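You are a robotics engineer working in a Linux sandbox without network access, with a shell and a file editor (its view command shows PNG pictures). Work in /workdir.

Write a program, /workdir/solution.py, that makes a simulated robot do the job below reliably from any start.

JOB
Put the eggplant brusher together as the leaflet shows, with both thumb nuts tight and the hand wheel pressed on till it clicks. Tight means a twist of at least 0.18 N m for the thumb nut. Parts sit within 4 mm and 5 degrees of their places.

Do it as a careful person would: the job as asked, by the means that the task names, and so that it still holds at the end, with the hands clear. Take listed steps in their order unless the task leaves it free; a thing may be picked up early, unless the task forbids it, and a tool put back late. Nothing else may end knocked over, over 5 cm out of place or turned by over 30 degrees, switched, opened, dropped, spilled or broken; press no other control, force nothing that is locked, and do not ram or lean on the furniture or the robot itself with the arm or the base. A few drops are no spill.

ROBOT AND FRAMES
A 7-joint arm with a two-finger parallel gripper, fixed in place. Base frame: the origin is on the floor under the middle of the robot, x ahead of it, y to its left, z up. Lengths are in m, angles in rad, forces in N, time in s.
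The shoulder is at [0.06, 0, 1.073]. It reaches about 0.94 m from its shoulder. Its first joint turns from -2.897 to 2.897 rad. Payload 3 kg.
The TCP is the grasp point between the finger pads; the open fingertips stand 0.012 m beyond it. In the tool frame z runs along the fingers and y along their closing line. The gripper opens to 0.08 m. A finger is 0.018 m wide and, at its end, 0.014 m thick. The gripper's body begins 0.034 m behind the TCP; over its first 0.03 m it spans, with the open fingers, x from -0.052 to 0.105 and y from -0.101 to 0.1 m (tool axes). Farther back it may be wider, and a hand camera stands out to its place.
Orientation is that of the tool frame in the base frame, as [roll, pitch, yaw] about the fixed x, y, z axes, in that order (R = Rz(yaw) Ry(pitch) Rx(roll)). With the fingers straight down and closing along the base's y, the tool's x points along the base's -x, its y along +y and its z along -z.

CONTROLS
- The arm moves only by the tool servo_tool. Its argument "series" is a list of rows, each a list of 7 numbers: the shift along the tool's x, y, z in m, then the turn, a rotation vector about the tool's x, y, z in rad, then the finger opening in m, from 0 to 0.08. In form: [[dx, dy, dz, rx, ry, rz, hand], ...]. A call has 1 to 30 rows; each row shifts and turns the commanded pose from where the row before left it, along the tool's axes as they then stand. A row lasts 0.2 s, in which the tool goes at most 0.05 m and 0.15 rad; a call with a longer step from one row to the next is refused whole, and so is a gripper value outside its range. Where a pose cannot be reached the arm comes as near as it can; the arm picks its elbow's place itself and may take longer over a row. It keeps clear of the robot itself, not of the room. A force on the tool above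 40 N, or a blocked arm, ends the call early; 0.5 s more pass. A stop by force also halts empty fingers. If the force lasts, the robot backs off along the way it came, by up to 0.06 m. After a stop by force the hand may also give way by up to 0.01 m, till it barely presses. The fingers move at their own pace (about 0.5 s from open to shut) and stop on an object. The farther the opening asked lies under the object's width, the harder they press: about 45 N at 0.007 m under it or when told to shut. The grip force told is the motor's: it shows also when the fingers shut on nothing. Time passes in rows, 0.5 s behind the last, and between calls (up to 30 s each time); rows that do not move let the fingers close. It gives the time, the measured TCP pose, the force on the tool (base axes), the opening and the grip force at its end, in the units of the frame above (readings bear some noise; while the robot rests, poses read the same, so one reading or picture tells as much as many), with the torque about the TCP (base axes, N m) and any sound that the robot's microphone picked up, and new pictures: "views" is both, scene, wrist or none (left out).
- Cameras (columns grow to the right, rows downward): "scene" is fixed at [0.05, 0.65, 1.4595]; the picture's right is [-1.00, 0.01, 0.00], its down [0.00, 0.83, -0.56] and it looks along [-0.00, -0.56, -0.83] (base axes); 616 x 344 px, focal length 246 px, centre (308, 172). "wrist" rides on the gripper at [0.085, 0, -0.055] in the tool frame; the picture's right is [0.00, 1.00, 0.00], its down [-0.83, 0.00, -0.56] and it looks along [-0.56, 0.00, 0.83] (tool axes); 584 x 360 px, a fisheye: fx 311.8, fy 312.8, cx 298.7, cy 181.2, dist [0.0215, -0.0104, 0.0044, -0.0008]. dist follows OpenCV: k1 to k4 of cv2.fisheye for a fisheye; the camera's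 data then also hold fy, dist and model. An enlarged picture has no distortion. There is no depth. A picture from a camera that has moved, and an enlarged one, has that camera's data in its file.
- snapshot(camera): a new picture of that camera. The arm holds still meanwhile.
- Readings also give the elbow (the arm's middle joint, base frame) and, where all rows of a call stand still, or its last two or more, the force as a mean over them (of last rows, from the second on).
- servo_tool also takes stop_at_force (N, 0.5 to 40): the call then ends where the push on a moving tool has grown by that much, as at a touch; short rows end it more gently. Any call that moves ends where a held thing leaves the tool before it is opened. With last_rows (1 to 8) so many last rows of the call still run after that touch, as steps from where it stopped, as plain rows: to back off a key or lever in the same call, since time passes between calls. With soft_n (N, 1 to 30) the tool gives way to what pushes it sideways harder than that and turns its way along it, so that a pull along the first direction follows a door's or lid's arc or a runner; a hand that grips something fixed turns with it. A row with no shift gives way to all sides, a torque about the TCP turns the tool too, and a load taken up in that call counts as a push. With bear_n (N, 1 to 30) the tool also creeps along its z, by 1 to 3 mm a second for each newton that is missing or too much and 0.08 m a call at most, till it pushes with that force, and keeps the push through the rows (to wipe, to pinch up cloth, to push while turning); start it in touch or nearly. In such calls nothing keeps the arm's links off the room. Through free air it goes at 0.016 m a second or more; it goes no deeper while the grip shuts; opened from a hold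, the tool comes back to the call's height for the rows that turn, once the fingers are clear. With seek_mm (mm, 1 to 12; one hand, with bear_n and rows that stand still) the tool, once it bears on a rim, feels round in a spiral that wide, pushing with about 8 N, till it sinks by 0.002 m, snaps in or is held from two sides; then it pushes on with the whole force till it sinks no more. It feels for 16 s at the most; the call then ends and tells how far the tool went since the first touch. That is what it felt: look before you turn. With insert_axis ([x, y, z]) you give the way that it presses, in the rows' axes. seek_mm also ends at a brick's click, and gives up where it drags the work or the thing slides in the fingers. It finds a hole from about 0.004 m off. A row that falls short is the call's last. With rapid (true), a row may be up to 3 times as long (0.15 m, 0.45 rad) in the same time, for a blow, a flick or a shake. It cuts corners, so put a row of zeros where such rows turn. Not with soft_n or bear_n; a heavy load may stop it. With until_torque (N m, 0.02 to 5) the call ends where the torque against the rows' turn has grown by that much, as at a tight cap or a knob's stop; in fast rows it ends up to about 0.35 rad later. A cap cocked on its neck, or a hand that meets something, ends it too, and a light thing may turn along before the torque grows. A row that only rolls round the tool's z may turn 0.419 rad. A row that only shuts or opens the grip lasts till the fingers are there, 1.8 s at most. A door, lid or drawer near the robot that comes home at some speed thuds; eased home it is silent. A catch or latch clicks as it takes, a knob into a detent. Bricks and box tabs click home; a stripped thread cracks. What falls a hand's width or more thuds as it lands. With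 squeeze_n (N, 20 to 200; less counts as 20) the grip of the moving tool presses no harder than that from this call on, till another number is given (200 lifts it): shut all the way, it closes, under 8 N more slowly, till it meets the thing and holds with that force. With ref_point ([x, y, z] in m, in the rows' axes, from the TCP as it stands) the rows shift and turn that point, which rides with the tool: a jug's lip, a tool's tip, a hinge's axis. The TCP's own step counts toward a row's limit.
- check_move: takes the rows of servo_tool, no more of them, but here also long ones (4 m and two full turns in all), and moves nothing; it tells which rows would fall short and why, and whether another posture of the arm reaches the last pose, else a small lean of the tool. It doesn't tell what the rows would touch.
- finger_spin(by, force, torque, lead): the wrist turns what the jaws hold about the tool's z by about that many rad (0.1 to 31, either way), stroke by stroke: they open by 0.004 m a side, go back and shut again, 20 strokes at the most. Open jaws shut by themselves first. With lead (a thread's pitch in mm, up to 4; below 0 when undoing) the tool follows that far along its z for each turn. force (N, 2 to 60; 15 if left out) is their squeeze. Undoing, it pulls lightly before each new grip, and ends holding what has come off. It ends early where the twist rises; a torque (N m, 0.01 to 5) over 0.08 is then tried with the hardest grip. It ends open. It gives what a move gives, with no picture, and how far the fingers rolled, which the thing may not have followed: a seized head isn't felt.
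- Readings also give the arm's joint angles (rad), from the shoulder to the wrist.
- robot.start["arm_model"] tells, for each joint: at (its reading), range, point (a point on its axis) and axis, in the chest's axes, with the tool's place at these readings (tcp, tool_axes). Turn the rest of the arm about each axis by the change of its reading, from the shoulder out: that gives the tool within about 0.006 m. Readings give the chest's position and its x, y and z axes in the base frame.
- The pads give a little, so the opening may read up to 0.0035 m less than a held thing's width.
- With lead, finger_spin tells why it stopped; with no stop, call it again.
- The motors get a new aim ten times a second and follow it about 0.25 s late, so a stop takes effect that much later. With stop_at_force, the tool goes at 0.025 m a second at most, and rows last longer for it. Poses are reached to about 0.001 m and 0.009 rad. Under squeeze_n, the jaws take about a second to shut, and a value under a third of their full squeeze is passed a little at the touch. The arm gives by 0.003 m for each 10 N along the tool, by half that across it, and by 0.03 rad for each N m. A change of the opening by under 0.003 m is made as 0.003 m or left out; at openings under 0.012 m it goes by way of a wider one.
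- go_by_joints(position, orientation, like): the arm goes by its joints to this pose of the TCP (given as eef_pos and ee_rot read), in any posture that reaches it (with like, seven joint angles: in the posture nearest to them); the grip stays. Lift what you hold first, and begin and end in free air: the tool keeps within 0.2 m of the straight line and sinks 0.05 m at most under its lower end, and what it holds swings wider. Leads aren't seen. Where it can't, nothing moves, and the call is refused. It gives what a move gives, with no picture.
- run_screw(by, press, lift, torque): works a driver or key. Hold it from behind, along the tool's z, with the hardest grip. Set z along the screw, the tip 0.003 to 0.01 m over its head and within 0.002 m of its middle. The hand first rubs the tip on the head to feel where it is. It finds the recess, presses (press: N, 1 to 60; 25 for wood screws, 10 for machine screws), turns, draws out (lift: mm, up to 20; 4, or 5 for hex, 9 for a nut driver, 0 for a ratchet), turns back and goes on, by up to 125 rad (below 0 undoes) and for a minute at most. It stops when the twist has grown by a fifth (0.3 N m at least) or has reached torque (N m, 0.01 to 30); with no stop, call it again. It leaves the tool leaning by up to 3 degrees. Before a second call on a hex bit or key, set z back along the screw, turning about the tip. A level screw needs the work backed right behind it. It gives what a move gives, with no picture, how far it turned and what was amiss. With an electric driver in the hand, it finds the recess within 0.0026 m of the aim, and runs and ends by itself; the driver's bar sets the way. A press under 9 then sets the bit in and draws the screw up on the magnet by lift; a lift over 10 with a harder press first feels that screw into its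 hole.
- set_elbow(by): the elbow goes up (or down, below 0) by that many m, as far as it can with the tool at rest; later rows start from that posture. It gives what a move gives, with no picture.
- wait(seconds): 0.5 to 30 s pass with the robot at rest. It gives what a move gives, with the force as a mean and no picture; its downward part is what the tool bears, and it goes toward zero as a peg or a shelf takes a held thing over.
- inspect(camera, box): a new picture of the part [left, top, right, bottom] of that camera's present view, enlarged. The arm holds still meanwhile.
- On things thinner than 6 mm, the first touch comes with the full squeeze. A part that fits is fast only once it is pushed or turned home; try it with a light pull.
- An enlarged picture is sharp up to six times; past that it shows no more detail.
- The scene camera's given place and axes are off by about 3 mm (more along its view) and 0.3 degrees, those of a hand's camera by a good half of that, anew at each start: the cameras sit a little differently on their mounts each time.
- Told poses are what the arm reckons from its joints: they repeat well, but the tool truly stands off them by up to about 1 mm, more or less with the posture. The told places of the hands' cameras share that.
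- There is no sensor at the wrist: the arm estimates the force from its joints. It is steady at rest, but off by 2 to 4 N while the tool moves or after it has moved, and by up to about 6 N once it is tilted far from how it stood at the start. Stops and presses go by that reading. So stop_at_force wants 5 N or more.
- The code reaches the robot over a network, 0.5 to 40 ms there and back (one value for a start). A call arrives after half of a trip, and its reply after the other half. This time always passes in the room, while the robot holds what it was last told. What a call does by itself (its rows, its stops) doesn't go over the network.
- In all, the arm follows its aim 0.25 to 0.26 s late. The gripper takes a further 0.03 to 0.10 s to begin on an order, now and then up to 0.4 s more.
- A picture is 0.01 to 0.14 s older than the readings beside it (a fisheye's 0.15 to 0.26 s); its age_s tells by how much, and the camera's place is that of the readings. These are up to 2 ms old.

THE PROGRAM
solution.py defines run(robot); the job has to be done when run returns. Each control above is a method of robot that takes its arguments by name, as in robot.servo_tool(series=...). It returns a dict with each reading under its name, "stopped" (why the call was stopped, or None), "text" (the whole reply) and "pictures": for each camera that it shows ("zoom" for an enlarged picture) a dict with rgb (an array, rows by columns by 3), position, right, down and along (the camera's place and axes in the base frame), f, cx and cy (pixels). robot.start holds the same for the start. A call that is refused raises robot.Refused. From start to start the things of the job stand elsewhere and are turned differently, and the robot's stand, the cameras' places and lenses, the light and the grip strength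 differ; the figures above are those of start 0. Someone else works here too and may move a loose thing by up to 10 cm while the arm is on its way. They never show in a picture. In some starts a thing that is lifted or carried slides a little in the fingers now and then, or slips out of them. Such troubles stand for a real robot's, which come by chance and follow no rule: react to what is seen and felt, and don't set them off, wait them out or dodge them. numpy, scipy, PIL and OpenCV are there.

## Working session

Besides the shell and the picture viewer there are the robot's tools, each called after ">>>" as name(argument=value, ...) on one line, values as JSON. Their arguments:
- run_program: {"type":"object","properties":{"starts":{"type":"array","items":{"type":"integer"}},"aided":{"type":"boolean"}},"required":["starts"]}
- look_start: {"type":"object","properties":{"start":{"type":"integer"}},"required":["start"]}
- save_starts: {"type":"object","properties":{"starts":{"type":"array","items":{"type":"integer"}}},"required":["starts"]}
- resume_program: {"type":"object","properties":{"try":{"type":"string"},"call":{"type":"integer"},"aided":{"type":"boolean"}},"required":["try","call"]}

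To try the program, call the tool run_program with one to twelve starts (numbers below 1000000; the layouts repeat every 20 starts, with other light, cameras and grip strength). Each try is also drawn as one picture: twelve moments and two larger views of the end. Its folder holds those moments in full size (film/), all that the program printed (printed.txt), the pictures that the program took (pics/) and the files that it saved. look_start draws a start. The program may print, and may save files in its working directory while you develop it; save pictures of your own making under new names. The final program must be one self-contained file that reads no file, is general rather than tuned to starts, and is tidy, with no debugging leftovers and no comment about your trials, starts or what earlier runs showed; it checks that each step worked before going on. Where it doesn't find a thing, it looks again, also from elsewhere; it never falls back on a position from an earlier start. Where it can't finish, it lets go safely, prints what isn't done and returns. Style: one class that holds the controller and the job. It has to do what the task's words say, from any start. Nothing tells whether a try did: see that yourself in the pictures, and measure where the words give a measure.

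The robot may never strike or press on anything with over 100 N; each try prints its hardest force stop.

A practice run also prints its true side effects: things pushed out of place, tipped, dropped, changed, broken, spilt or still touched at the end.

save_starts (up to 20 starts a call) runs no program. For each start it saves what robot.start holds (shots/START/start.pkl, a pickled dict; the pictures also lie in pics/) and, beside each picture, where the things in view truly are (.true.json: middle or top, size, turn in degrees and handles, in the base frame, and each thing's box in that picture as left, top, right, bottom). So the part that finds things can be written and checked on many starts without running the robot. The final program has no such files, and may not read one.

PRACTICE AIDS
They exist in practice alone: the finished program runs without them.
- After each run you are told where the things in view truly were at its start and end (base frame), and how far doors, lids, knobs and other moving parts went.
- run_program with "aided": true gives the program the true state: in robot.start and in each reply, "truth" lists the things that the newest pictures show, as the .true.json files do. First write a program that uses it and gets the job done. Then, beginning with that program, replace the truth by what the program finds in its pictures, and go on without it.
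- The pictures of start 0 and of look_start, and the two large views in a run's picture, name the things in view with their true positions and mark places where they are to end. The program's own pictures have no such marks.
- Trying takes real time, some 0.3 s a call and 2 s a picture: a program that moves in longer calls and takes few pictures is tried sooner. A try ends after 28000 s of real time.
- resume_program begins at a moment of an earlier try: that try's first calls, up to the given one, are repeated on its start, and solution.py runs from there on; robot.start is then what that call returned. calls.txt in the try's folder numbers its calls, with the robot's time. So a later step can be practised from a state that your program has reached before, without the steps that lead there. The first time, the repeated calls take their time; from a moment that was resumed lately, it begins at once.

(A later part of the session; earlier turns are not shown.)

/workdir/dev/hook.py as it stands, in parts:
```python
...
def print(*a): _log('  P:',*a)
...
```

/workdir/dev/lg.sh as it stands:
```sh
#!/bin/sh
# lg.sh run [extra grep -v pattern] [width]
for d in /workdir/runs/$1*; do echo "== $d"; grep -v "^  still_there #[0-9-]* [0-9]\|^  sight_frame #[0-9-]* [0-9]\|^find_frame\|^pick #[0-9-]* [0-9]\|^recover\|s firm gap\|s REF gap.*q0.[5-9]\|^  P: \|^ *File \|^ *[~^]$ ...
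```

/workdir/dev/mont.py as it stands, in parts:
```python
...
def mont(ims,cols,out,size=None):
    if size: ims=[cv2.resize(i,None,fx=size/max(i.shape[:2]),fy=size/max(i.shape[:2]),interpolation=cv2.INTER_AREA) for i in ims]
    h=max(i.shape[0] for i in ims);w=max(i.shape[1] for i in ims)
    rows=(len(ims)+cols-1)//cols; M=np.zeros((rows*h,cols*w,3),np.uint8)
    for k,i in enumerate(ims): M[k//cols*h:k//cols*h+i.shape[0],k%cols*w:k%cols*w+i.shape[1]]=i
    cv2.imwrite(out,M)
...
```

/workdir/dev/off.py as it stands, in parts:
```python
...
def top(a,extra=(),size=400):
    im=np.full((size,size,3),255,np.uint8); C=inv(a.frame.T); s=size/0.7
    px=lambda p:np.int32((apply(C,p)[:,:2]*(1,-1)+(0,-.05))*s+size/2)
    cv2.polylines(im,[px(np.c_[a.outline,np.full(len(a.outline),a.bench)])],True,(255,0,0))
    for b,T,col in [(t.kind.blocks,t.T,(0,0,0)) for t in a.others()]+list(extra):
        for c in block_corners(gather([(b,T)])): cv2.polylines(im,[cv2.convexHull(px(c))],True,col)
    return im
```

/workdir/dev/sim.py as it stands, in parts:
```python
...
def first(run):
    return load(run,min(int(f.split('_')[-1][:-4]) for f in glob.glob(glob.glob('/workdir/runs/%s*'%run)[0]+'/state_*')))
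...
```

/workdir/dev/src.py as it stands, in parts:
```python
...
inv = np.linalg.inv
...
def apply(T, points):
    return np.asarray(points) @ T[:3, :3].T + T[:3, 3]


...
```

```bash
cd /workdir && sed -n 480,964p dev/d_job.py
```

```text
        kind = thing.kind
        if thing is self.held:
            grips, widths, cost = inv(self.hold.T)[None], np.array([self.hold.width]), np.zeros(1)
            pick_cost = np.zeros(1)
        else:
            upright = lean(thing.T @ kind.grips) < MOST_LEAN
            grips, widths = kind.grips[upright], kind.widths[upright]
            cost = kind.costs[upright] + 0.6 * lean(thing.T @ grips)
            pick_cost = np.full(len(grips), np.nan)
        margins = np.zeros(len(grips))
        slants = np.degrees(np.arccos(np.clip(-goals[:, 2, :3] @ grips[:, :3, 2].T, -1, 1)))
        slants[clearance(shifted(goals, entry), kind.blocks, self.obstacles(goals[:, :3, 3], thing)) < 0.001] = 180
        cost = cost + 0.8 * slants + extra[:, None]
        pairs = np.argwhere(slants < slant)[np.argsort(cost[slants < slant], kind="stable")]
        best = Bag(cost=np.inf)
        while len(pairs) and cost[tuple(pairs[0])] < best.cost:
            (g, i), pairs = pairs[:300].T, pairs[300:]
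            new = np.unique(i[np.isnan(pick_cost[i])])
            if len(new):
                pick_cost[new], margins[new] = self.pick_costs(thing, thing.T @ grips[new], widths[new])
                pairs = pairs[~np.isinf(pick_cost[pairs[:, 1]])]
            total = cost[g, i] + pick_cost[i]
            g, i, total = (v[total < best.cost] for v in (g, i, total))
            if len(g):
                put_cost, release = self.put_costs(thing, goals[g] @ grips[i], widths[i], entry)
                k = np.argmin(total + put_cost)
                if total[k] + put_cost[k] < best.cost:
                    best = Bag(cost=total[k] + put_cost[k], goal=goals[g[k]], index=g[k], grip=grips[i[k]],
                               width=widths[i[k]], margin=margins[i[k]], release=release[k])
        return best if np.isfinite(best.cost) else None

    def plan_seat(self, thing, seat):
        goals = self.frame.T @ seat.poses
        return self.plan(thing, goals, 6 * (1 - goals[:, 2, 2]), self.frame.T[:3, :3] @ seat.entry,
                         seat.slant + 4 * (thing is self.held))

    def free_spots(self, thing):
        """A few places on the bare bench, clear of other things and within easy reach."""
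        radius = thing.kind.size / 2
        x, y = np.meshgrid(*[np.arange(-0.4, 0.41, 0.02)] * 2)
        points = self.centre + np.c_[x.ravel(), y.ravel(), 0 * x.ravel()]
        points = points[self.on_bench(points, radius + 0.02)]
        around = gather([(t.kind.blocks, t.T) for t in self.others(thing)])
        local = np.einsum("nmi,mij->nmj", points[:, None] - around.centres, around.axes)
        gaps = norm(np.maximum(np.abs(local) - around.halves, 0), axis=2) - radius
        tall = block_corners(around)[..., 2].max(1) > self.bench + 0.05
        ring = np.array([angles(z=a)[:, 0] * r for a in range(0, 360, 45) for r in (radius / 2, radius + 0.01)])
        bare = has_colour(self.overview, "bench", points[:, None] + ring).mean(1)
        merit = (np.minimum(gaps.min(1), 0.03) + 0.5 * np.minimum(gaps[:, tall].min(1), 0.1) + 0.1 * bare
                 - 0.4 * np.maximum(np.abs(norm((points - self.shoulder)[:, :2], axis=1) - 0.54) - 0.1, 0))
        merit[gaps.min(1) < 0.005] = -np.inf
        spots = []
        while len(spots) < 3 and np.isfinite(merit).any():
            spots.append(points[np.argmax(merit)])
            merit[norm(points - spots[-1], axis=1) < 0.05] = -np.inf
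        return spots

    def plan_aside(self, thing, seat):
        """A move to a free spot that leaves the thing lying its usual way, or else as near to that as can be."""
        kind = thing.kind
        now = levelled(kind, self.tool @ self.hold.T if thing is self.held else thing.T)[:3, :3]
        ways = [(150.0 * j, R @ home[:3, :3]) for j, R in enumerate(kind.rests[:2]) for home in seat.poses[::len(seat.poses) // 7 + 1]]
        choices = list(product(enumerate(self.free_spots(thing)), ways + [(400.0, now)], range(0, 360, 30)))
        if not choices:
            return None
        goals = np.array([resting(kind, angles(z=yaw) @ R, spot, self.bench) for (_, spot), (_, R), yaw in choices])
        return self.plan(thing, goals, np.array([8 * i + cost for (i, _), (cost, _), _ in choices]), 0.02 * UP)

    def plan_drag(self, thing, _):
        """Where to bear on a thing with the shut fingers, and which way to slide it into the open."""
        kind = thing.kind
        centre = apply(thing.T, kind.middle)
        around = self.obstacles(centre, thing)
        lifted = shifted(thing.T, 0.0025 * UP)
        least = min(clearance(lifted[None], kind.blocks, around)[0], 0.0015) - 0.0007
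        picks = thing.T @ kind.grips
        good = np.argsort(kind.costs + lean(picks))[:40]
        options = []
        for heading in range(0, 360, 12):
            ways = np.arange(0.005, 0.141, 0.005)[:, None] * angles(z=heading)[:, 0]
            gaps = np.minimum.accumulate(clearance(shifted(np.tile(lifted, (len(ways), 1, 1)), ways), kind.blocks, around))
            free = (gaps > least) & self.on_bench(apply(thing.T, kind.corners) + ways[:, None], 0.006).all(1)
            for way, gap in zip(ways[free][3::3], gaps[free][3::3]):
                room = self.room(shifted(picks[good], way), kind.widths[good] + 0.008, around).max()
                been = any(norm(centre + way - place) < 0.02 for place in thing.trail)
                far = max(norm((centre + way - self.shoulder)[:2]) - 0.7, 0)
                worth = min(room, 0.008) + 0.5 * min(gap, 0.002) - 0.025 * norm(way) - 0.02 * been - 0.1 * far
                options.append((worth, way))
        top = np.r_[centre[:2], apply(thing.T, kind.corners)[:, 2].max()]
        touches = np.array([pose(top, angles(z=heading) @ angles(x=x, y=y) @ DOWN) @ drawn(-9 * np.sign(y), 0, -13)
                            for x, y in ((0, 0), (0, 12), (0, -12), (0, 25), (0, -25)) for heading in range(0, 360, 10)])
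        for worth, way in sorted(options, key=lambda o: -o[0])[:20]:
            room = self.room(touches, np.zeros(len(touches)), around, [share * way for share in (0, 0.33, 0.67, 1)])
            cost = crowding(room, 0.001) + lean(touches) - 500 * np.minimum(room, 0.015)
            fine = np.flatnonzero(np.isfinite(cost))
            if len(fine):
                fine = fine[self.reaches(touches[fine], shifted(touches[fine], way), self.raised(touches[fine]))]
            if len(fine):
                return Bag(cost=-5000 * worth, touch=touches[fine[np.argmin(cost[fine])]], way=way)
        return None

    def spare(self, thing, seat, frames):
        """For poses of the frame: the reach and the room left over when a part is brought to its seat plumb."""
        radii = np.arange(0.5, 1, 0.002)
        ladder = np.array([pose((self.shoulder[0] + r, self.shoulder[1], self.bench + 0.09), DOWN) for r in radii])
        span = radii[self.reaches(ladder)].max()
        kind, home = seat.kind, max(seat.poses, key=lambda T: T[2, 2])
        around = self.obstacles(self.frame.T[:3, 3], thing, *self.carried(self.frame))
        before = frames @ shifted(home, seat.entry)
        best = np.full(len(frames), -np.inf)
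        for i in np.argsort(kind.costs + lean(home @ kind.grips), kind="stable")[:4]:
            tools = np.concatenate([frames @ home, before]) @ kind.grips[i]
            reach = span - norm((tools[:, :3, 3] - self.shoulder)[:, :2], axis=1)
            room = clearance(tools, hand(kind.widths[i] + 0.008), around)
            best = np.maximum(best, np.minimum(reach, room).reshape(2, -1).min(0))
        return np.minimum(best, clearance(before, kind.blocks, around))

    def plan_shift(self, thing, seat):
        """A pull at a wall of the frame that leaves more to spare at a seat; the frame swings round as it follows."""
        frame, kind = self.frame, self.frame.kind
        now = self.spare(thing, seat, frame.T[None])[0]
        if now > 0.004:
            return None
        body = gather([(piece.blocks, at) for piece, at in pieces(kind)])
        around = self.obstacles(frame.T[:3, 3], *self.carried(frame))
        lifted = shifted(frame.T, 0.007 * UP)
        least = min(clearance(lifted[None], body, around)[0] - 0.001, 0.005)
        grips = kind.grips[lean(frame.T @ kind.grips) < 35]
        costs, margins = self.pick_costs(frame, frame.T @ grips, np.full(len(grips), kind.widths[0]))
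        costs += lean(frame.T @ grips)
        best = Bag(worth=now + 0.002)
        for spot in np.unique(grips[np.isfinite(costs), :3, 3], axis=0):
            i = np.argmin(np.where(norm(grips[:, :3, 3] - spot, axis=1) < MM, costs, np.inf))
            pick = frame.T @ grips[i]
            arm = (pick - frame.T)[:3, 3] * (1, 1, 0)
            ways = [length * angles(z=a)[:, 0] for length in np.arange(0.01, 0.061, 0.01) for a in range(0, 360, 15)]
            moves = np.array([[pose(pick[:3, 3] + s * way, turn(s * np.cross(arm, way) / (arm @ arm + FRAME_DRAG ** 2)))
                               @ pose(-pick[:3, 3]) for way in ways] for s in (0.33, 0.67, 1)])
            gaps = np.minimum(clearance((moves @ lifted).reshape(-1, 4, 4), body, around),
                              clearance((moves @ pick).reshape(-1, 4, 4), hand(0.03), around)).reshape(3, -1).min(0)
            worth = np.minimum(self.spare(thing, seat, moves[-1] @ frame.T), 0.012) - 0.03 * norm(ways, axis=1)
            worth[(gaps < least) | ~self.reaches(moves[-1] @ pick)] = -np.inf
            k = np.argmax(worth)
            if worth[k] > best.worth:
                best = Bag(worth=worth[k], cost=0, grip=grips[i], width=kind.widths[0], margin=margins[i], move=moves[-1, k])
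        return best if best.worth > now + 0.002 else None

    def next_move(self, thing, seat):
        """The best thing to do with a loose part, as (cost, action, plan)."""
        for rank, (planner, action) in enumerate(((self.plan_seat, self.fetch), (self.plan_shift, self.shift_frame),
                                                  (self.plan_aside, self.lay_aside), (self.plan_drag, self.drag))):
            plan = planner(thing, seat)
            if plan:
                return 1000 * rank + plan.cost, action, plan
        return np.inf, None, None

    # ------------------------------------------------------------ handling parts

    def grasp(self, thing, plan):
        """Looks once more from just above, and grips the thing."""
        self.set_opening(plan.width + plan.margin)
        self.travel(shifted(backed(thing.T @ plan.grip), 0.04 * UP))
        thing.T = self.still_there(thing)
        self.creep(backed(thing.T @ plan.grip))
        self.creep(thing.T @ plan.grip)
        self.set_opening(0)
        if not max(plan.width - 0.0045, 0.0007) < self.state["finger_gap"] < plan.width + 0.003:
            self.set_opening(plan.width + plan.margin)
            raise Setback(f"the fingers missed the {thing.name}")

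    def take_hold(self, thing, plan):
        """Grips a part and notes how it looks between the fingers, so that a slide will show."""
        self.grasp(thing, plan)
        miss = apply(inv(self.tool), (thing.T @ plan.grip)[:3, 3]) * (1, 0, 1)
        T = shifted(inv(plan.grip), miss)
        self.held, self.hold = thing, Bag(T=T, seen=T, gap=self.state["finger_gap"], width=plan.width, tries=0)
        quality = self.check_hold(0)
        if quality < 0.35:
            self.let_go(plan.margin)
            raise Setback(f"the {thing.name} is not between the fingers as it should be")
        if norm(apply(self.hold.T, thing.kind.middle) - apply(T, thing.kind.middle)) < 0.004:
            self.hold.T = T

    def pick(self, thing, plan):
        self.take_hold(thing, plan)
        if not self.glide(shifted(self.aim, 0.03 * UP), step=0.005, stop_at_force=15):
            self.let_go(plan.margin)
            raise Setback(f"the {thing.name} does not come free")
        self.check_hold()

    def still_there(self, thing):
        view = self.picture(apply(thing.T, thing.kind.middle), thing.kind.size / 2 + 0.02)
        fit = self.remeasure(thing, [view], (1, 1, 0.3, 0.2, 0.2, 0.7))
        if fit.denied or norm(fit.T[:3, 3] - thing.T[:3, 3]) > 0.003:
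            raise Setback(f"the {thing.name} has been moved")
        return fit.T

    def check_hold(self, doubt=0.08):
        """Sees how the held thing has moved in the fingers; the pan may sag, being held by one wall.

        doubt: by how much a slid pose has to fit better than the known one. Gives how well the edges fit.
        """
        thing, kind, hold = self.held, self.held.kind, self.hold
        view = self.picture(apply(self.tool @ hold.T, kind.middle), kind.size / 2 + 0.015)
        tool, around = self.tool, [(t.kind.blocks, t.T) for t in self.others()]
        sag = 5 * (thing.name == "pan")
        firm = fit_edges([view], kind, tool @ hold.seen, tool, (0.3, 0.3, 0.3, 0.4, 0.5, 0.4), around, (1.5, 1, 0.6))
        starts = [drawn(0, 0, 0, angles(x=tip, y=swing)) for tip, swing in product({0, sag, -sag}, (0, 8, -8))]
        if firm[1] < 0.55:
            starts += [drawn(x, 0, z, angles(y=swing)) for x, z, swing in product((0, 7, -7), (0, 6), (0, 18, -18))]
        slid = max((fit_edges([view], kind, tool @ start @ hold.seen, tool, (4, 0.5, 4, 1 + sag, 8, 1), around)
                    for start in starts), key=lambda fit: fit[1])
        T, quality = slid if slid[1] > firm[1] + doubt or not doubt else firm
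        hold.T, hold.seen = inv(tool) @ T @ inv(hold.seen) @ hold.T, inv(tool) @ T
        return quality

    def sight_frame(self, views):
        """Measures the frame anew, and searches round its place if it fits poorly there; tells whether it was seen."""
        fit = self.remeasure(self.frame, views, STANDING)
        if fit.quality < 0.6:
            find = detect(views, self.frame.kind, self.beside(self.frame), self.bench, LEVEL, guess=self.frame.T)
            if find and find.quality > fit.quality + 0.15:
                self.frame.T = pose(find.T[:3, 3] * (1, 1, 0) + self.bench * UP, levelled(self.frame.kind, find.T)[:3, :3])
                fit = self.remeasure(self.frame, views, STANDING)
        if fit.quality > 0.35:
            self.frame.T = fit.T
        return fit.quality > 0.35

    def let_go(self, margin):
        self.held.T, self.held = self.tool @ self.hold.T, None
        self.set_opening(self.hold.width + margin)
        self.move(backed(self.aim), step=0.005)
        self.rise()

    def set_down(self, plan):
        """Lowers the held thing onto the bench."""
        self.carry(plan.goal @ inv(self.hold.T))
        self.check_hold()
        put = plan.goal @ inv(self.hold.T)
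        self.creep(shifted(put, 0.008 * UP))
        self.glide(shifted(put, -0.003 * UP), step=0.002, stop_at_force=6)
        self.let_go(plan.release)

    def fetch(self, thing, plan):
        """Takes up a part for its seat; one that is already part of the way in is only gripped."""
        if any(self.started(thing.T, seat) for seat in SEATS if seat.kind is thing.kind):
            self.take_hold(thing, plan)
        else:
            self.pick(thing, plan)

    def lay_aside(self, thing, plan):
        self.pick(thing, plan)
        self.set_down(plan)

    def drag(self, thing, plan):
        thing.trail.append(apply(thing.T, thing.kind.middle))
        self.set_opening(0)
        self.travel(shifted(plan.touch, 0.06 * UP))
        self.still_there(thing)
        self.creep(shifted(plan.touch, 0.006 * UP))
        self.glide(shifted(plan.touch, -0.004 * UP), step=0.001, stop_at_force=5)
        self.glide(shifted(self.aim, plan.way), step=0.005, bear_n=5)
        thing.T = shifted(thing.T, (self.tool - plan.touch)[:3, 3] * (1, 1, 0))
        self.move(backed(self.aim), step=0.005)
        self.rise()

    def shift_frame(self, _, plan):
        """Draws the frame over the bench by a wall; the arm gives under the pull, so it aims a little beyond."""
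        self.grasp(self.frame, plan)
        start, goal = self.aim, plan.move @ self.aim
        self.glide(blend(start, goal, 1 + 0.004 / norm((goal - start)[:3, 3])), step=0.003)
        self.glide(self.tool)
        self.frame.T = plan.move @ self.frame.T
        self.set_opening(plan.width + plan.margin)
        self.move(backed(self.aim), step=0.005)
        self.locate(self.frame)

    def tool_at(self, seat, home, out):
        """The tool's pose with the held thing so far out of its seat."""
        return self.frame.T @ shifted(home, -out * seat.way) @ inv(self.hold.T)

    def shortfall(self, seat, home):
        return (home[:3, 3] - (inv(self.frame.T) @ self.tool @ self.hold.T)[:3, 3]) @ seat.way

    def present(self, seat, home):
        """Brings the held thing just before its seat, in line with it."""
        out = seat.depth + 0.008
        self.carry(self.tool_at(seat, home, out))
        view = self.picture(apply(self.frame.T, home[:3, 3] * (0.7, 0.5, 0) + 0.06 * UP), 0.12)
        view.near = gather([(view.near, np.eye(4)), (self.held.kind.blocks, self.tool @ self.hold.T)])
        before = self.frame.T
        if not self.sight_frame([view]):
            self.frame.T = None
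        if self.frame.T is None or norm((self.frame.T - before)[:3, 3]) > 0.008:
            raise Setback("the frame is not where it was")
        self.check_hold()
        self.creep(pose(self.tool_at(seat, home, out)[:3, 3] * (1, 1, 0) + self.aim[2, 3] * UP,
                        self.tool_at(seat, home, out)[:3, :3]))
        self.creep(self.tool_at(seat, home, out))
        self.check_hold()
        self.creep(self.tool_at(seat, home, out - 0.004))

    def insert(self, seat, home):
        """Feeds the held thing in; where it catches it feels for the way, and failing that draws back."""
        self.glide(self.tool_at(seat, home, -0.003), step=0.002, stop_at_force=7)
        if self.shortfall(seat, home) > seat.slack:
            axis = self.aim[:3, :3].T @ self.frame.T[:3, :3] @ seat.way
            self.call("servo_tool", series=[[0, 0, 0, 0, 0, 0, 0]] * 3, bear_n=9, seek_mm=3, insert_axis=axis.tolist())
            self.aim = self.tool
            self.glide(shifted(self.aim, self.aim[:3, :3] @ axis * (self.shortfall(seat, home) + 0.003)),
                       step=0.002, stop_at_force=7)
        if self.shortfall(seat, home) > seat.slack:
            self.draw_back(seat, home)
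            raise Setback(f"the {seat.name} does not go in")

    def draw_back(self, seat, home):
        out = seat.depth + 0.008 - self.shortfall(seat, home)
        if not self.glide(shifted(self.aim, self.frame.T[:3, :3] @ seat.way * -out), step=0.003, stop_at_force=12):
            self.let_go(0.006)

    def tighten(self, seat):
        """Spins the held nut down its stud till it is tight."""
        nut, self.held = self.held, None
        nut.T = self.tool @ self.hold.T
        for _ in range(7):
            tight = "rose to the torque" in str(self.call("finger_spin", by=31, lead=PITCH, torque=TWIST))
            self.aim, self.opening = self.tool, self.state["finger_gap"]
            if self.arm["range"][6][1] - self.state["joint angles"][6] < 0.15:
                self.glide(self.aim @ pose(R=angles(z=-90)))
            if tight:
                break
        self.move(backed(self.aim), step=0.005)
        if not tight:
            raise Setback(f"the {seat.name} does not come tight")

    def press_on(self, seat, home):
        """Pushes the held wheel along its shaft, bit by bit, till it clicks."""
        way = self.frame.T[:3, :3] @ seat.way
        for _ in range(30):
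            if self.clicked or self.shortfall(seat, home) < -0.006 or -way @ self.state["force"] > 35:
                break
            self.glide(shifted(self.aim, 0.001 * way))
        if not self.clicked:
            self.draw_back(seat, home)
            raise Setback(f"the {seat.name} does not click")
        self.glide(pose(self.tool[:3, 3], self.aim[:3, :3]))

    def confirm(self, thing, seat, home):
        """Looks at a part that has been put in; if it sits in its place, it belongs to the frame from now on."""
        kind = thing.kind
        thing.T = self.frame.T @ home
        self.set_opening(0.08)
        views = self.look(apply(thing.T, kind.corners), max(kind.size / 2 + 0.06, 0.1), 0.3, 61, 2, but=[thing], start=50)
        self.sight_frame(views)
        thing.T = goal = self.frame.T @ home
        fit = self.remeasure(thing, views, (3, 3, 3, 3, 3, 3))
        thing.T, thing.dropped = fit.T, True
        if fit.score < FOUND - 0.1 or norm(apply(fit.T, kind.middle) - apply(goal, kind.middle)) > 0.003 \
                or attitude_gap(kind, fit.T, goal) > 4:
            raise Setback(f"the {seat.name} does not sit in its place")
        thing.seat, thing.home = seat, inv(self.frame.T) @ fit.T
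        self.frame.kind.load.append((kind, thing.home))

    # ------------------------------------------------------------ the job

    def set_up(self):
        wide = self.find_frame()
        self.calibrate()
        self.centre = self.frame.T[:3, 3]
        self.chart(wide)
        self.survey([t for t in self.things if t.name != "packet"])

    def take(self, seat):
        """Grips a part for a seat; one that can't be taken so as to go in is first moved into the open."""
        loose = [t for t in self.things if t.kind is seat.kind and not t.seat]
        if self.frame.T is None or any(t.T is None for t in loose):
            self.survey(loose)
        for _ in range(8):
            thing = min(loose, key=lambda t: self.urgency(t, seat)) if len(loose) > 1 else loose[0]
            self.locate(thing)
            _, action, plan = self.next_move(thing, seat)
            if not plan:
                break
            action(thing, plan)
            if self.held:
                return
        raise Setback(f"the {thing.name} can't be brought to lie so that it can be taken")

    def urgency(self, thing, seat):
        """Of two like parts the one that is in the way comes first, else the one that is easier to take."""
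        if thing.T is None:
            return np.inf
        return self.next_move(thing, seat)[0] - 9000 * self.started(thing.T, seat) - 500 * thing.dropped

    def started(self, T, seat):
        """Whether a part at a pose is already in line with its seat and part of the way in."""
        local = inv(self.frame.T) @ T
        short = seat.poses[0][:3, 3] - local[:3, 3]
        return (norm(np.cross(short, seat.way)) < 0.002 and short @ seat.way < seat.depth - 0.003
                and min(attitude_gap(seat.kind, local, home) for home in seat.poses) < 4)

    def fit_part(self, seat):
        if self.held and (self.frame.T is None or self.hold.tries > 1 or not self.plan_seat(self.held, seat)):
            self.put_away(seat)
        if not self.held:
            self.take(seat)
        thing, plan = self.held, self.plan_seat(self.held, seat)
        if not plan:
            raise Setback(f"the {thing.name} does not sit well in the fingers")
        home = seat.poses[plan.index]
        self.hold.tries += 1
        self.clicked = False
        if not self.started(self.tool @ self.hold.T, seat):
            self.present(seat, home)
        self.insert(seat, home)
        if thing.name == "wheel":
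            self.press_on(seat, home)
        if thing.name == "nut":
            self.tighten(seat)
        else:
            self.let_go(plan.release)
        self.confirm(thing, seat, home)

    def put_away(self, seat):
        """Frees the hand by laying what it holds on the bench."""
        plan = self.plan_aside(self.held, seat)
        if not plan:
            raise Setback(f"there is no room to lay the {self.held.name} down")
        self.set_down(plan)

    def recover(self):
        """Gets the hand back into free air."""
        self.aim = self.tool
        if self.held:
            self.glide(shifted(self.aim, 0.02 * UP), step=0.005, stop_at_force=15)
            self.check_hold()
        else:
            if self.raised(self.aim)[2, 3] > self.aim[2, 3] + 0.05:
                self.glide(backed(self.aim), step=0.005)
            self.rise()

    def persist(self, step, *arguments):
        """Tries a step again and again; tells whether it worked."""
        for self.tries in range(TRIES):
            try:
                if self.tries:
                    self.recover()
                step(*arguments)
                return True
            except (Setback, self.robot.Refused) as setback:
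                print(setback)
        return False

    def assemble(self):
        if self.persist(self.set_up):
            for seat in SEATS:
                if not self.persist(self.fit_part, seat):
                    break
        self.aim = self.tool
        self.rise()


def backed(T):
    """A tool pose drawn back along the fingers."""
    return shifted(T, -0.025 * T[:3, 2])


def levelled(kind, T):
    """The pose turned about the thing's middle into the nearest of the ways in which it lies flat."""
    if kind.axis is None:
        up = max(np.r_[T[:3, :3].T, -T[:3, :3].T], key=lambda v: v[2])
    else:
        axis = T[:3, kind.axis]
        up = axis * np.sign(axis[2]) if abs(axis[2]) > 0.7 else unit(UP - axis * axis[2])
    R = turn(unit(np.cross(up, UP)) * np.arccos(min(up[2], 1))) @ T[:3, :3]
    return pose(apply(T, kind.middle) - R @ kind.middle, R)


def crowding(room, least):
    """The cost of passing things this closely."""
    return np.where(room > least, np.maximum(0.004 - room, 0) * 8000, np.inf)


def run(robot):
    Assembler(robot).assemble()
```

```bash
cd /workdir && cat dev/hook.py dev/off.py dev/sim.py dev/sim2.py dev/lay.py dev/show.py
```

```text
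# ======== development hook ========
import time as _time, pickle as _pickle, traceback as _tb, os as _os
_LOG=open('log.txt','w'); _N=[0]; _T0=_time.process_time(); _VIEWS=[]; _TRUTH={}
_NAME={'frame':'brusher frame','guard':'splash guard','wheel':'hand wheel','pan':'dirt pan','keeper':'bearing keeper','nut':'thumb nut','board':'fittings board','packet':'seed packet'}
def _log(*a): _LOG.write(" ".join(map(str,a))+"\n"); _LOG.flush()
def _fmt(T): return '[%s | %s]'%(' '.join('%.1f'%v for v in T[:3,3]*1000),' '.join('%.1f'%v for v in np.degrees(turn_vector(T[:3,:3]))))
def _draw(view,items,tag):
    im=np.ascontiguousarray(view.rgb[:,:,::-1]).copy()
    for kind,T,col in items:
        for u in project(view,apply(T,kind.points[visible_edges(view,kind,T,[])])): cv2.circle(im,(int(u[0]*16),int(u[1]*16)),14,col,-1,cv2.LINE_AA,4)
    _N[0]+=1; cv2.putText(im,'%d %s'%(_N[0],tag),(3,15),0,0.55,(0,0,255),2); cv2.imwrite('d%03d_%s.jpg'%(_N[0],tag.replace(' ','_')),im)
def _err(t):
    c=apply(t.T,t.kind.middle); tr=[x for x in _TRUTH.get(_NAME.get(t.name,t.name),[])]
    if not tr: return ''
    x=min(tr,key=lambda x:norm(c-x['centre'])); return 'err %s'%np.round((c-x['centre'])*1000,1)
class _Robot:
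    def __init__(s,r): s.r=r; s.start=r.start; s.Refused=r.Refused; s.n=0
    def __getattr__(s,name):
        def f(**k):
            s.n+=1
            try: rep=getattr(s.r,name)(**k)
            except s.r.Refused as e: _log('   #%d %s REFUSED %s'%(s.n,name,e)); raise
            if rep.get('truth'):
                d={}
                for t in rep['truth']:
                    if 'size' in t: d.setdefault(t['name'],[]).append(t)
                _TRUTH.update(d)
            if rep.get('stopped') and 'as much as was asked' not in rep['stopped']: _log('   #%d %s STOP %s'%(s.n,name,rep['stopped']))
            extra=[l for l in rep.get('text','').split('\n') if l.split(':')[0] not in('clock','eef_pos','ee_rot','force','ft_torque','finger_gap','finger_force','joint angles','elbow','chest position','chest axes',"joints allow a turn about the tool's z of",'stops so far','mean force','') and not l.startswith('stopped')]
            if name=='finger_spin': extra+=['j %s z %.4f gap %.1f'%(np.round(rep['joint angles'],2),rep['eef_pos'][2],rep['finger_gap']*1000)]+[l for l in rep['text'].split('\n') if l.startswith('joints allow')]
            if extra and name not in('inspect','snapshot'): _log('   #%d %s: %s'%(s.n,name,' / '.join(extra)[:400]))
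            return rep
        return f
_LAST=[]
def print(*a): _log('  P:',*a)
def _wrap(name,after=None,before=None,quiet=False):
    old=getattr(Assembler,name)
    def new(self,*a,**k):
        t=_time.process_time(); n=self.robot.n; b=before(self,*a) if before else None
        if not quiet and name not in('plan_seat','plan_aside','plan_drag','plan_shift'): _LAST[:]=[]
        try: r=old(self,*a,**k)
        except Setback as e:
            _log('%s #%d-%d SETBACK %s'%(name,n,self.robot.n,e))
            if after and name in('locate','survey','confirm','still_there'): after(self,None,b,*a)
            raise
        x=after(self,r,b,*a) if after else ''
        if x is not None: _log(('  ' if quiet else '')+'%s #%d-%d %.1fs'%(name,n,self.robot.n,_time.process_time()-t),x)
        return r
    setattr(Assembler,name,new)
def _drawall(s,t,tag):
    for v in _LAST: _draw(v,[(x.kind,x.T,(255,0,255) if x is t or t is None else (255,255,0)) for x in s.others() if x.name not in('leaflet','roller rest') and (t is None or x is t or not x.seat)],tag)
def _after_locate(s,r,b,t):
    _drawall(s,t,'loc '+t.name)
    return '%s tilt %.1f z %.1f %s d%d'%(t.name,np.degrees(np.arccos(min(t.T[2,2],1))),(t.T[2,3]-s.bench)*1000,_err(t),_N[0]) if t.T is not None else ''
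def _after_survey(s,r,b,*a):
    _drawall(s,None,'survey')
    return ' '.join('%s:%s'%(t.name[:3],'?' if t.T is None else '%.0f'%norm(np.array(_err(t)[5:-1].split() or [0],float))) for t in s.things if not t.seat)+' d%d'%_N[0]
def _after_plan(s,p,b,t,*a):
    if t is s.held and p: return None
    return t.name+(' none' if not p else ' cost %.0f lean %.0f/%.0f at %s margin %.1f/%.1f'%(p.cost,lean(t.T@p.grip),lean(p.goal@p.grip),np.round(p.grip[:3,3]*1000),p.margin*1000,p.release*1000))
_FITS=[]
_oldfit=fit_edges
def fit_edges(*a,**k):
    r=_oldfit(*a,**k); _FITS.append(r); del _FITS[:-12]; return r
def _after_hold(s,r,b,*a):
    P=s.tool; T=P@b; now=P@s.hold.seen; d=inv(P)@now@inv(T)@P
    _draw(_LAST[-1],[(s.held.kind,T,(0,255,0)),(s.held.kind,now,(255,0,255))],'hold '+s.held.name)
    return '%s gap %.1f %s q%.2f d%d'%('REF' if a else 'SLID' if norm(d[:3,3])>.0012 or norm(turn_vector(d[:3,:3]))>.03 else 'firm',s.state['finger_gap']*1000,_fmt(d),r,_N[0])
_FIT=[None]
def _after_rem(s,fit,b,t,views,spread):
    _FIT[0]=fit
    if fit.denied: return 'DENIED %s f%.2f q%.2f seen %.2f'%(t.name,fit.filled,fit.quality,fit.seen)
def _fs(): f=_FIT[0]; return 'q%.2f f%.2f seen %.2f d%d'%(f.quality,f.filled,f.seen,_N[0])
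def _after_frame(s,r,b,*a):
    _draw(_LAST[-1],[(s.frame.kind,s.frame.T,(255,0,255))],'frame'); return _fmt(inv(b)@s.frame.T)+_fs()
def _after_there(s,r,b,t):
    _draw(_LAST[-1],[(t.kind,_FIT[0].T,(255,0,255))],'there'); return _fmt(inv(t.T)@_FIT[0].T)+_fs()
def _after_confirm(s,r,b,t,seat,home):
    if s.frame.T is None: return ''
    _drawall(s,t,'confirm '+t.name); x='%s %s %s'%(seat.name,_fmt(inv(s.frame.T@home)@_FIT[0].T),_fs())
    if not t.seat: _log('   '+x)
    return x
for _n,_f in dict(find_frame=None,calibrate=lambda s,r,b:'bench %.4f mount %s %s'%(s.bench,_fmt(s.mount),_err(s.frame)),survey=_after_survey,locate=_after_locate,plan_seat=_after_plan,plan_aside=_after_plan,plan_drag=lambda s,r,b,*a:r and 'way %s lean %.0f cost %.0f'%(np.round(r.way*1000),lean(r.touch),r.cost),plan_shift=lambda s,r,b,*a:r and 'worth %.1f at %s move %s'%(r.worth*1000,np.round(r.grip[:3,3]*1000),_fmt(inv(s.frame.T)@r.move@s.frame.T)),shift_frame=lambda s,r,b,*a:_fmt(s.frame.T),pick=None,insert=lambda s,r,b,*a:'short %.1f force %s'%(s.shortfall(*a)*1000,s.state['force']),set_down=None,drag=None,tighten=None,press_on=lambda s,r,b,*a:'short %.1f force %s heard %s'%(s.shortfall(*a)*1000,s.state['force'],s.state.get('heard')),confirm=_after_confirm,recover=None).items():
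    if hasattr(Assembler,_n): _wrap(_n,_f)
_wrap('check_hold',_after_hold,lambda s,*a:s.hold.seen,True); _wrap('sight_frame',_after_frame,lambda s,*a:s.frame.T,True); _wrap('still_there',_after_there,None,True); _wrap('remeasure',_after_rem,None,True)
_oldpic=Assembler.picture
def _pic(s,*a):
    v=_oldpic(s,*a)
    if v:
        _LAST.append(v)
        if KEEP: _VIEWS.append(dict(n=s.robot.n,T=v.T,told=v.told,f=v.f,centre=v.centre,rgb=v.rgb,near=v.near,tool=s.tool,gains=s.gains,held=s.held and (s.held.name,s.hold.T),things=[(t.name,t.T) for t in s.others()],load=[t.name for t in s.things if t.seat],outline=s.outline,bench=s.bench,truth=dict(_TRUTH)))
    return v
Assembler.picture=_pic
_oldfp=Assembler.fit_part
def _fp(s,seat):
    if KEEP and not s.held:
        d={k:getattr(s,k) for k in('mount','bench','outline','centre','gains','camera','arm','chest','shoulder','lens','aim','opening')}
        d['things']=[(t.T,t.seat and t.seat.name,t.home,t.dropped) for t in s.things]; d['leaflet']=s.leaflet.T; d['fixtures']=[f.T for f in s.fixtures]; d['n']=s.robot.n
        d['overview']=[Bag(T=v.T,f=v.f,centre=v.centre,shape=v.shape,masks={'bench':v.masks['bench']}) for v in s.overview]
        _pickle.dump(d,open('state_%d.pkl'%s.robot.n,'wb'))
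    _log('--- %s try %d at #%d'%(seat.name,s.tries,s.robot.n))
    if not any(t.seat is seat for t in s.things): return _oldfp(s,seat)
Assembler.fit_part=_fp
def _resume(robot,path):
    d=_pickle.load(open(path,'rb')); robot.start=dict(robot.start); robot.start.setdefault('arm_model',d['arm']); robot.start['pictures']={'wrist':d['lens']}; robot.start.setdefault('chest position',d['chest'])
    a=Assembler(robot); robot.n=d.pop('n')
    for t,(T,seat,home,dropped) in zip(a.things,d.pop('things')):
        t.T,t.home,t.dropped=T,home,dropped; t.seat=next((x for x in SEATS if x.name==seat),None)
        if t.seat: a.frame.kind.load.append((t.kind,home))
    a.leaflet.T=d.pop('leaflet'); a.fixtures=[Bag(name='roller rest',kind=ROLLER_REST,T=T) for T in d.pop('fixtures')]
    vars(a).update(d); a.set_up=lambda:None; return a
RESUME=None
def run(robot):
    a=_resume(_Robot(robot),RESUME) if RESUME else Assembler(_Robot(robot))
    try: a.assemble()
    except Exception: _log(_tb.format_exc()); __import__('builtins').print(_tb.format_exc()[-200:])
    finally:
        _log('calls',a.robot.n,'cpu %.0f'%(_time.process_time()-_T0))
        if KEEP: _pickle.dump(_VIEWS,open('views.pkl','wb'))
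KEEP=True
import pickle,glob,sys,os,time; sys.path.insert(0,'/workdir/dev')
exec(''.join(open('/workdir/dev/%s.py'%n).read() for n in('a_geometry','b_parts','c_vision','d_job')))
from mont import mont
def raw(run): return pickle.load(open(glob.glob('/workdir/runs/%s*'%run)[0]+'/views.pkl','rb'))
def view_of(d):
    t=d['told']; v=make_view(dict(rgb=d['rgb'],position=t[:3,3],right=t[:3,0],down=t[:3,1],along=t[:3,2],f=d['f'],cx=d['centre'][0]+.5,cy=d['centre'][1]+.5),d['gains'],inv(t)@d['T'],d['near']); v.d=d; return v
def views(run,lo=0,hi=1e9): return [view_of(d) for d in raw(run) if 'rgb' in d and lo<=d['n']<=hi]
def things(v,*but): return [Bag(name=n,kind=PARTS.get(n) or (LEAFLET if n=='leaflet' else ROLLER_REST),T=T,seat=None) for n,T in v.d['things'] if n not in but]
def fmt(T): return '[%s | %s]'%(' '.join('%.1f'%v for v in T[:3,3]*1000),' '.join('%.1f'%v for v in np.degrees(turn_vector(T[:3,:3]))))
def draw(view,items):
    im=np.ascontiguousarray(view.rgb[:,:,::-1]).copy()
    for kind,T,col in items:
        for u in project(view,apply(T,kind.points[visible_edges(view,kind,T,[])])): cv2.circle(im,(int(u[0]*16),int(u[1]*16)),12,col,-1,cv2.LINE_AA,4)
    return im
def hsv(v): return cv2.cvtColor(cv2.GaussianBlur(v.rgb.astype(np.float32),(0,0),1.0)*v.d['gains'],cv2.COLOR_RGB2HSV)
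def load(run,n):
    d=pickle.load(open(glob.glob('/workdir/runs/%s*'%run)[0]+'/state_%d.pkl'%n,'rb')); st=pickle.load(open('/workdir/shots/0/start.pkl','rb'))
    a=Assembler(Bag(start=st)); d.pop('n')
    for t,(T,seat,home,dropped) in zip(a.things,d.pop('things')):
        t.T,t.home,t.dropped=T,home,dropped; t.seat=next((x for x in SEATS if x.name==seat),None)
        if t.seat: a.frame.kind.load.append((t.kind,home))
    a.leaflet.T=d.pop('leaflet'); a.fixtures=[Bag(name='roller rest',kind=ROLLER_REST,T=T) for T in d.pop('fixtures')]
    vars(a).update(d); return a
def top(a,extra=(),size=400):
    im=np.full((size,size,3),255,np.uint8); C=inv(a.frame.T); s=size/0.7
    px=lambda p:np.int32((apply(C,p)[:,:2]*(1,-1)+(0,-.05))*s+size/2)
    cv2.polylines(im,[px(np.c_[a.outline,np.full(len(a.outline),a.bench)])],True,(255,0,0))
    for b,T,col in [(t.kind.blocks,t.T,(0,0,0)) for t in a.others()]+list(extra):
        for c in block_corners(gather([(b,T)])): cv2.polylines(im,[cv2.convexHull(px(c))],True,col)
    return im
exec(open('/workdir/dev/off.py').read())
def solve(a,seat,verbose=False):
    """ideal execution of take() for a seat"""
    loose=[t for t in a.things if t.kind is seat.kind and not t.seat and t.T is not None]; steps=[]
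    for _ in range(8):
        t=min(loose,key=lambda t:a.urgency(t,seat)) if len(loose)>1 else loose[0]
        cost,act,p=a.next_move(t,seat)
        if not p: return steps+['STUCK']
        n=act.__name__
        if n=='fetch':
            t.seat,t.home=seat,seat.poses[p.index]; a.frame.kind.load.append((t.kind,t.home)); return steps+['ok%.0f'%p.cost]
        if n=='shift_frame': m=inv(a.frame.T)@p.move@a.frame.T; a.frame.T=p.move@a.frame.T; steps.append('shift%s/%.0f'%(np.round(m[:2,3]*1000),np.degrees(turn_vector(m[:3,:3]))[2]))
        if n=='lay_aside': t.T=p.goal; steps.append('aside%.0f'%p.cost)
        if n=='drag': t.trail.append(apply(t.T,t.kind.middle)); t.T=shifted(t.T,p.way); steps.append('drag%.0f/%.0f'%(norm(p.way)*1000,p.cost))
    return steps+['LOOP']
def first(run):
    return load(run,min(int(f.split('_')[-1][:-4]) for f in glob.glob(glob.glob('/workdir/runs/%s*'%run)[0]+'/state_*')))
if __name__=='__main__':
    for run in sys.argv[1:]:
        a=first(run); t0=time.time(); print(run,[' '.join(solve(a,s)) for s in SEATS],'%.0fs'%(time.time()-t0),flush=True)
exec(open('/workdir/dev/sim.py').read().split("if __name__")[0])
rng=np.random.default_rng(int(sys.argv[1])); name=sys.argv[2]; N=int(sys.argv[3]); fails=[]; res=[]
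RESTS={'keeper':[np.eye(3),np.eye(3),angles(y=90),angles(y=-90),angles(y=180)],'nut':[np.eye(3),angles(y=90),angles(y=180)],'wheel':[np.eye(3),angles(y=90),angles(y=-90)],'short brush':[np.eye(3)],'drive brush':[np.eye(3)],'pan':[np.eye(3)]}
for it in range(N):
    run='025_start22%d'%rng.integers(1,7); a=first(run)
    seat=[s for s in SEATS if s.kind is PARTS[name]][0]
    for s in SEATS[:SEATS.index(seat)]:
        t=[t for t in a.things if t.kind is s.kind and not t.seat][0]; t.seat,t.home=s,max(s.poses,key=lambda T:T[2,2]); a.frame.kind.load.append((t.kind,t.home))
    ts=[t for t in a.things if t.kind is seat.kind]; t=ts[0]
    for o in ts[1:]: o.T=None
    while True:
        k=rng.integers(len(RESTS[name])); p=apply(a.frame.T,(rng.uniform(-.25,.25),rng.uniform(-.22,.1),0)); R=angles(z=rng.uniform(0,360))@RESTS[name][k]
        around=a.obstacles(p,t); T=resting(t.kind,R,p,a.bench)
        if (np.abs(apply(inv(a.board.T),apply(T,t.kind.corners))[:,:2])<(.165,.047)).all(): T=shifted(T,.008*UP)
        loc=apply(inv(a.frame.T),p)
        if clearance(shifted(T,.0035*UP)[None],t.kind.blocks,around)[0]>.002 and a.on_bench(apply(T,t.kind.corners),.01).all() and norm((p-a.shoulder)[:2])<.85: break
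    t.T=T; r=solve(a,seat); res.append(len(r))
    if not r[-1].startswith('ok') or len(r)>4: print(run[-3:],'rest',k,np.round(loc[:2]*1000),'yaw %.0f'%np.degrees(np.arctan2(*(inv(a.frame.T)@T)[1::-1,1])),'r %.2f'%norm((p-a.shoulder)[:2]),' '.join(r),flush=True)
print(name,np.bincount(res))
import pickle,json,numpy as np
def truth(s):
    T={}
    for c in ['scene','wrist']:
        for t in json.load(open(f'shots/{s}/pics/000_{c}.true.json'))['things']:
            T[(t['name'],tuple(t['centre']))]=t
    return list(T.values())
if __name__=='__main__':
  names=set()
  for s in range(20):
    T=truth(s); names|={(t['name'],tuple(t.get('size',()))) for t in T}
    print(s,' | '.join('%s %.2f %.2f %d'%(t['name'].split()[-1][:5] if 'brush' not in t['name'].split()[-1] else t['name'][:5],*t['centre'][:2],t['yaw'])+('*' if t['name'] in('thumb nut','bearing keeper') and t['foot_top_z'][0]>0.742 else '')+(' T%d'%t['tilt'] if t['tilt'] not in(0,90) else '') for t in T if t['name'].split()[-1] in('frame','pan','brush','keeper','guard','nut','wheel')))
  print(sorted(names))
import sys,glob,cv2; sys.path.insert(0,'/workdir/dev')
from mont import mont
# show.py run(e.g. 013_start19) first last cols size [tag]
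d=glob.glob('/workdir/runs/%s*'%sys.argv[1])[0]; sel=sys.argv[2]
fs=sorted(glob.glob(d+'/d[0-9]*.jpg')); num=lambda f:int(f.split('/')[-1][1:4])
if sel[0].isdigit():
    want=[]
    for p in sel.split(','):
        a,*b=p.split('-'); want+=range(int(a),int((b or [a])[0])+1)
    fs=[f for f in fs if num(f) in want]
else: fs=[f for f in fs if sel in f]
mont([cv2.imread(f) for f in fs],int(sys.argv[3]),'/workdir/v/a.png',int(sys.argv[4])); print(len(fs))
```

```bash
cd /workdir && cat > /tmp/t.py <<'EOF'
exec(open('/workdir/dev/sim.py').read().split("if __name__")[0])
ims=[]
for s in range(221,227):
    a=first('025_start%d'%s)
    B=inv(a.board.T)
    print(s,[(t.name[:3],np.round(apply(B,apply(t.T,t.kind.middle))*1000).tolist()) for t in a.things if t.name in('guard','wheel','nut','keeper') and t.T is not None])
    ims.append(top(a))
mont(ims,3,'/workdir/v/a.png',400)
EOF
python3 /tmp/t.py; dev/lg.sh 025_start224 | head -20
```

```text
221 [('gua', [22.0, 31.0, 52.0]), ('whe', [131.0, -3.0, 30.0]), ('kee', [-273.0, -8.0, 9.0]), ('kee', [-158.0, 6.0, 16.0]), ('nut', [-62.0, -101.0, 8.0]), ('nut', [-17.0, -16.0, 15.0])]
222 [('gua', [22.0, 31.0, 52.0]), ('whe', [128.0, -4.0, 36.0]), ('kee', [-65.0, 67.0, 11.0]), ('kee', [-268.0, -21.0, 10.0]), ('nut', [-75.0, -77.0, 9.0]), ('nut', [190.0, -17.0, 7.0])]
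223 [('gua', [22.0, 31.0, 48.0]), ('whe', [130.0, -4.0, 34.0]), ('kee', [-256.0, 7.0, 10.0]), ('kee', [-137.0, -16.0, 17.0]), ('nut', [74.0, -45.0, 16.0]), ('nut', [-130.0, 205.0, 13.0])]
224 [('gua', [-22.0, -31.0, 51.0]), ('whe', [-130.0, 4.0, 34.0]), ('kee', [12.0, 21.0, 17.0]), ('kee', [95.0, -8.0, 17.0]), ('nut', [-154.0, -103.0, 8.0]), ('nut', [270.0, -12.0, 9.0])]
225 [('gua', [22.0, 31.0, 50.0]), ('whe', [129.0, -4.0, 35.0]), ('kee', [-229.0, -28.0, 9.0]), ('kee', [-127.0, 77.0, 8.0]), ('nut', [71.0, -75.0, 9.0]), ('nut', [191.0, -1.0, 8.0])]
226 [('gua', [-22.0, -31.0, 51.0]), ('whe', [-131.0, 4.0, 30.0]), ('kee', [65.0, 24.0, 17.0]), ('kee', [365.0, -113.0, 10.0]), ('nut', [-60.0, -90.0, 8.0]), ('nut', [285.0, -8.0, 8.0])]
== /workdir/runs/025_start224
 #4 go_by_joints REFUSED it found no way there; nothing moved
 #8 go_by_joints REFUSED it found no way there; nothing moved
 #12 go_by_joints REFUSED it found no way there; nothing moved
calibrate #3-18 SETBACK the frame is not where it was
 #22 go_by_joints REFUSED it found no way there; nothing moved
 #29 go_by_joints REFUSED it found no way there; nothing moved
 #30 servo_tool: out of reach, approached as far as the arm can: row 13 (row 13: the arm would meet the robot's body; short by 0.034 m and 0.07 rad)
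calibrate #35-54 bench 0.7404 mount [-0.9 0.8 5.0 | -0.2 0.1 0.1] err [ 0.1 -0.2 0.4]
survey #54-82 fra:0 gua:1 boa:8 whe:1 dri:0 sho:0 pan:1 kee:3 kee:1 nut:433 nut:1 pac:1 pac:1 d9
--- dirt pan try 0 at #82
locate #82-89 pan tilt 0.1 z -1.6 err [ 0.4 0.1 -1.2] d11
plan_seat #89-89 pan cost 9 lean 0/0 at [ 0. 44. 20.] margin 12.0/8.0
 check_hold #100-102 gap 2.8 loose [-1.0 0.1 -0.9 | -0.6 0.1 0.3] q0.75 firm [-0.6 0.2 -0.1 | -0.0 -0.1 -0.1] q0.81 d14
 check_hold #105-107 gap 2.8 loose [0.1 0.1 -0.4 | -0.3 -0.1 0.0] q0.94 firm [0.0 0.1 -0.1 | 0.0 -0.2 0.1] q0.90 d16
 check_hold #109-111 gap 2.8 loose [-0.3 -0.2 -0.8 | -0.6 0.1 -0.1] q0.88 firm [-0.3 -0.2 -0.0 | -0.0 0.1 -0.1] q0.78 d17
insert #112-113 short -1.8 force [2.7, 1.5, 2.3]
confirm #116-123 dirt pan [-0.0 0.9 -0.7 | -0.3 -0.4 -0.1] q1.00 f0.79 seen 1.99 d19
--- drive brush try 0 at #123
locate #123-130 drive brush tilt 0.0 z 28.3 err [ 0.1 0.1 -0.4] d21
```

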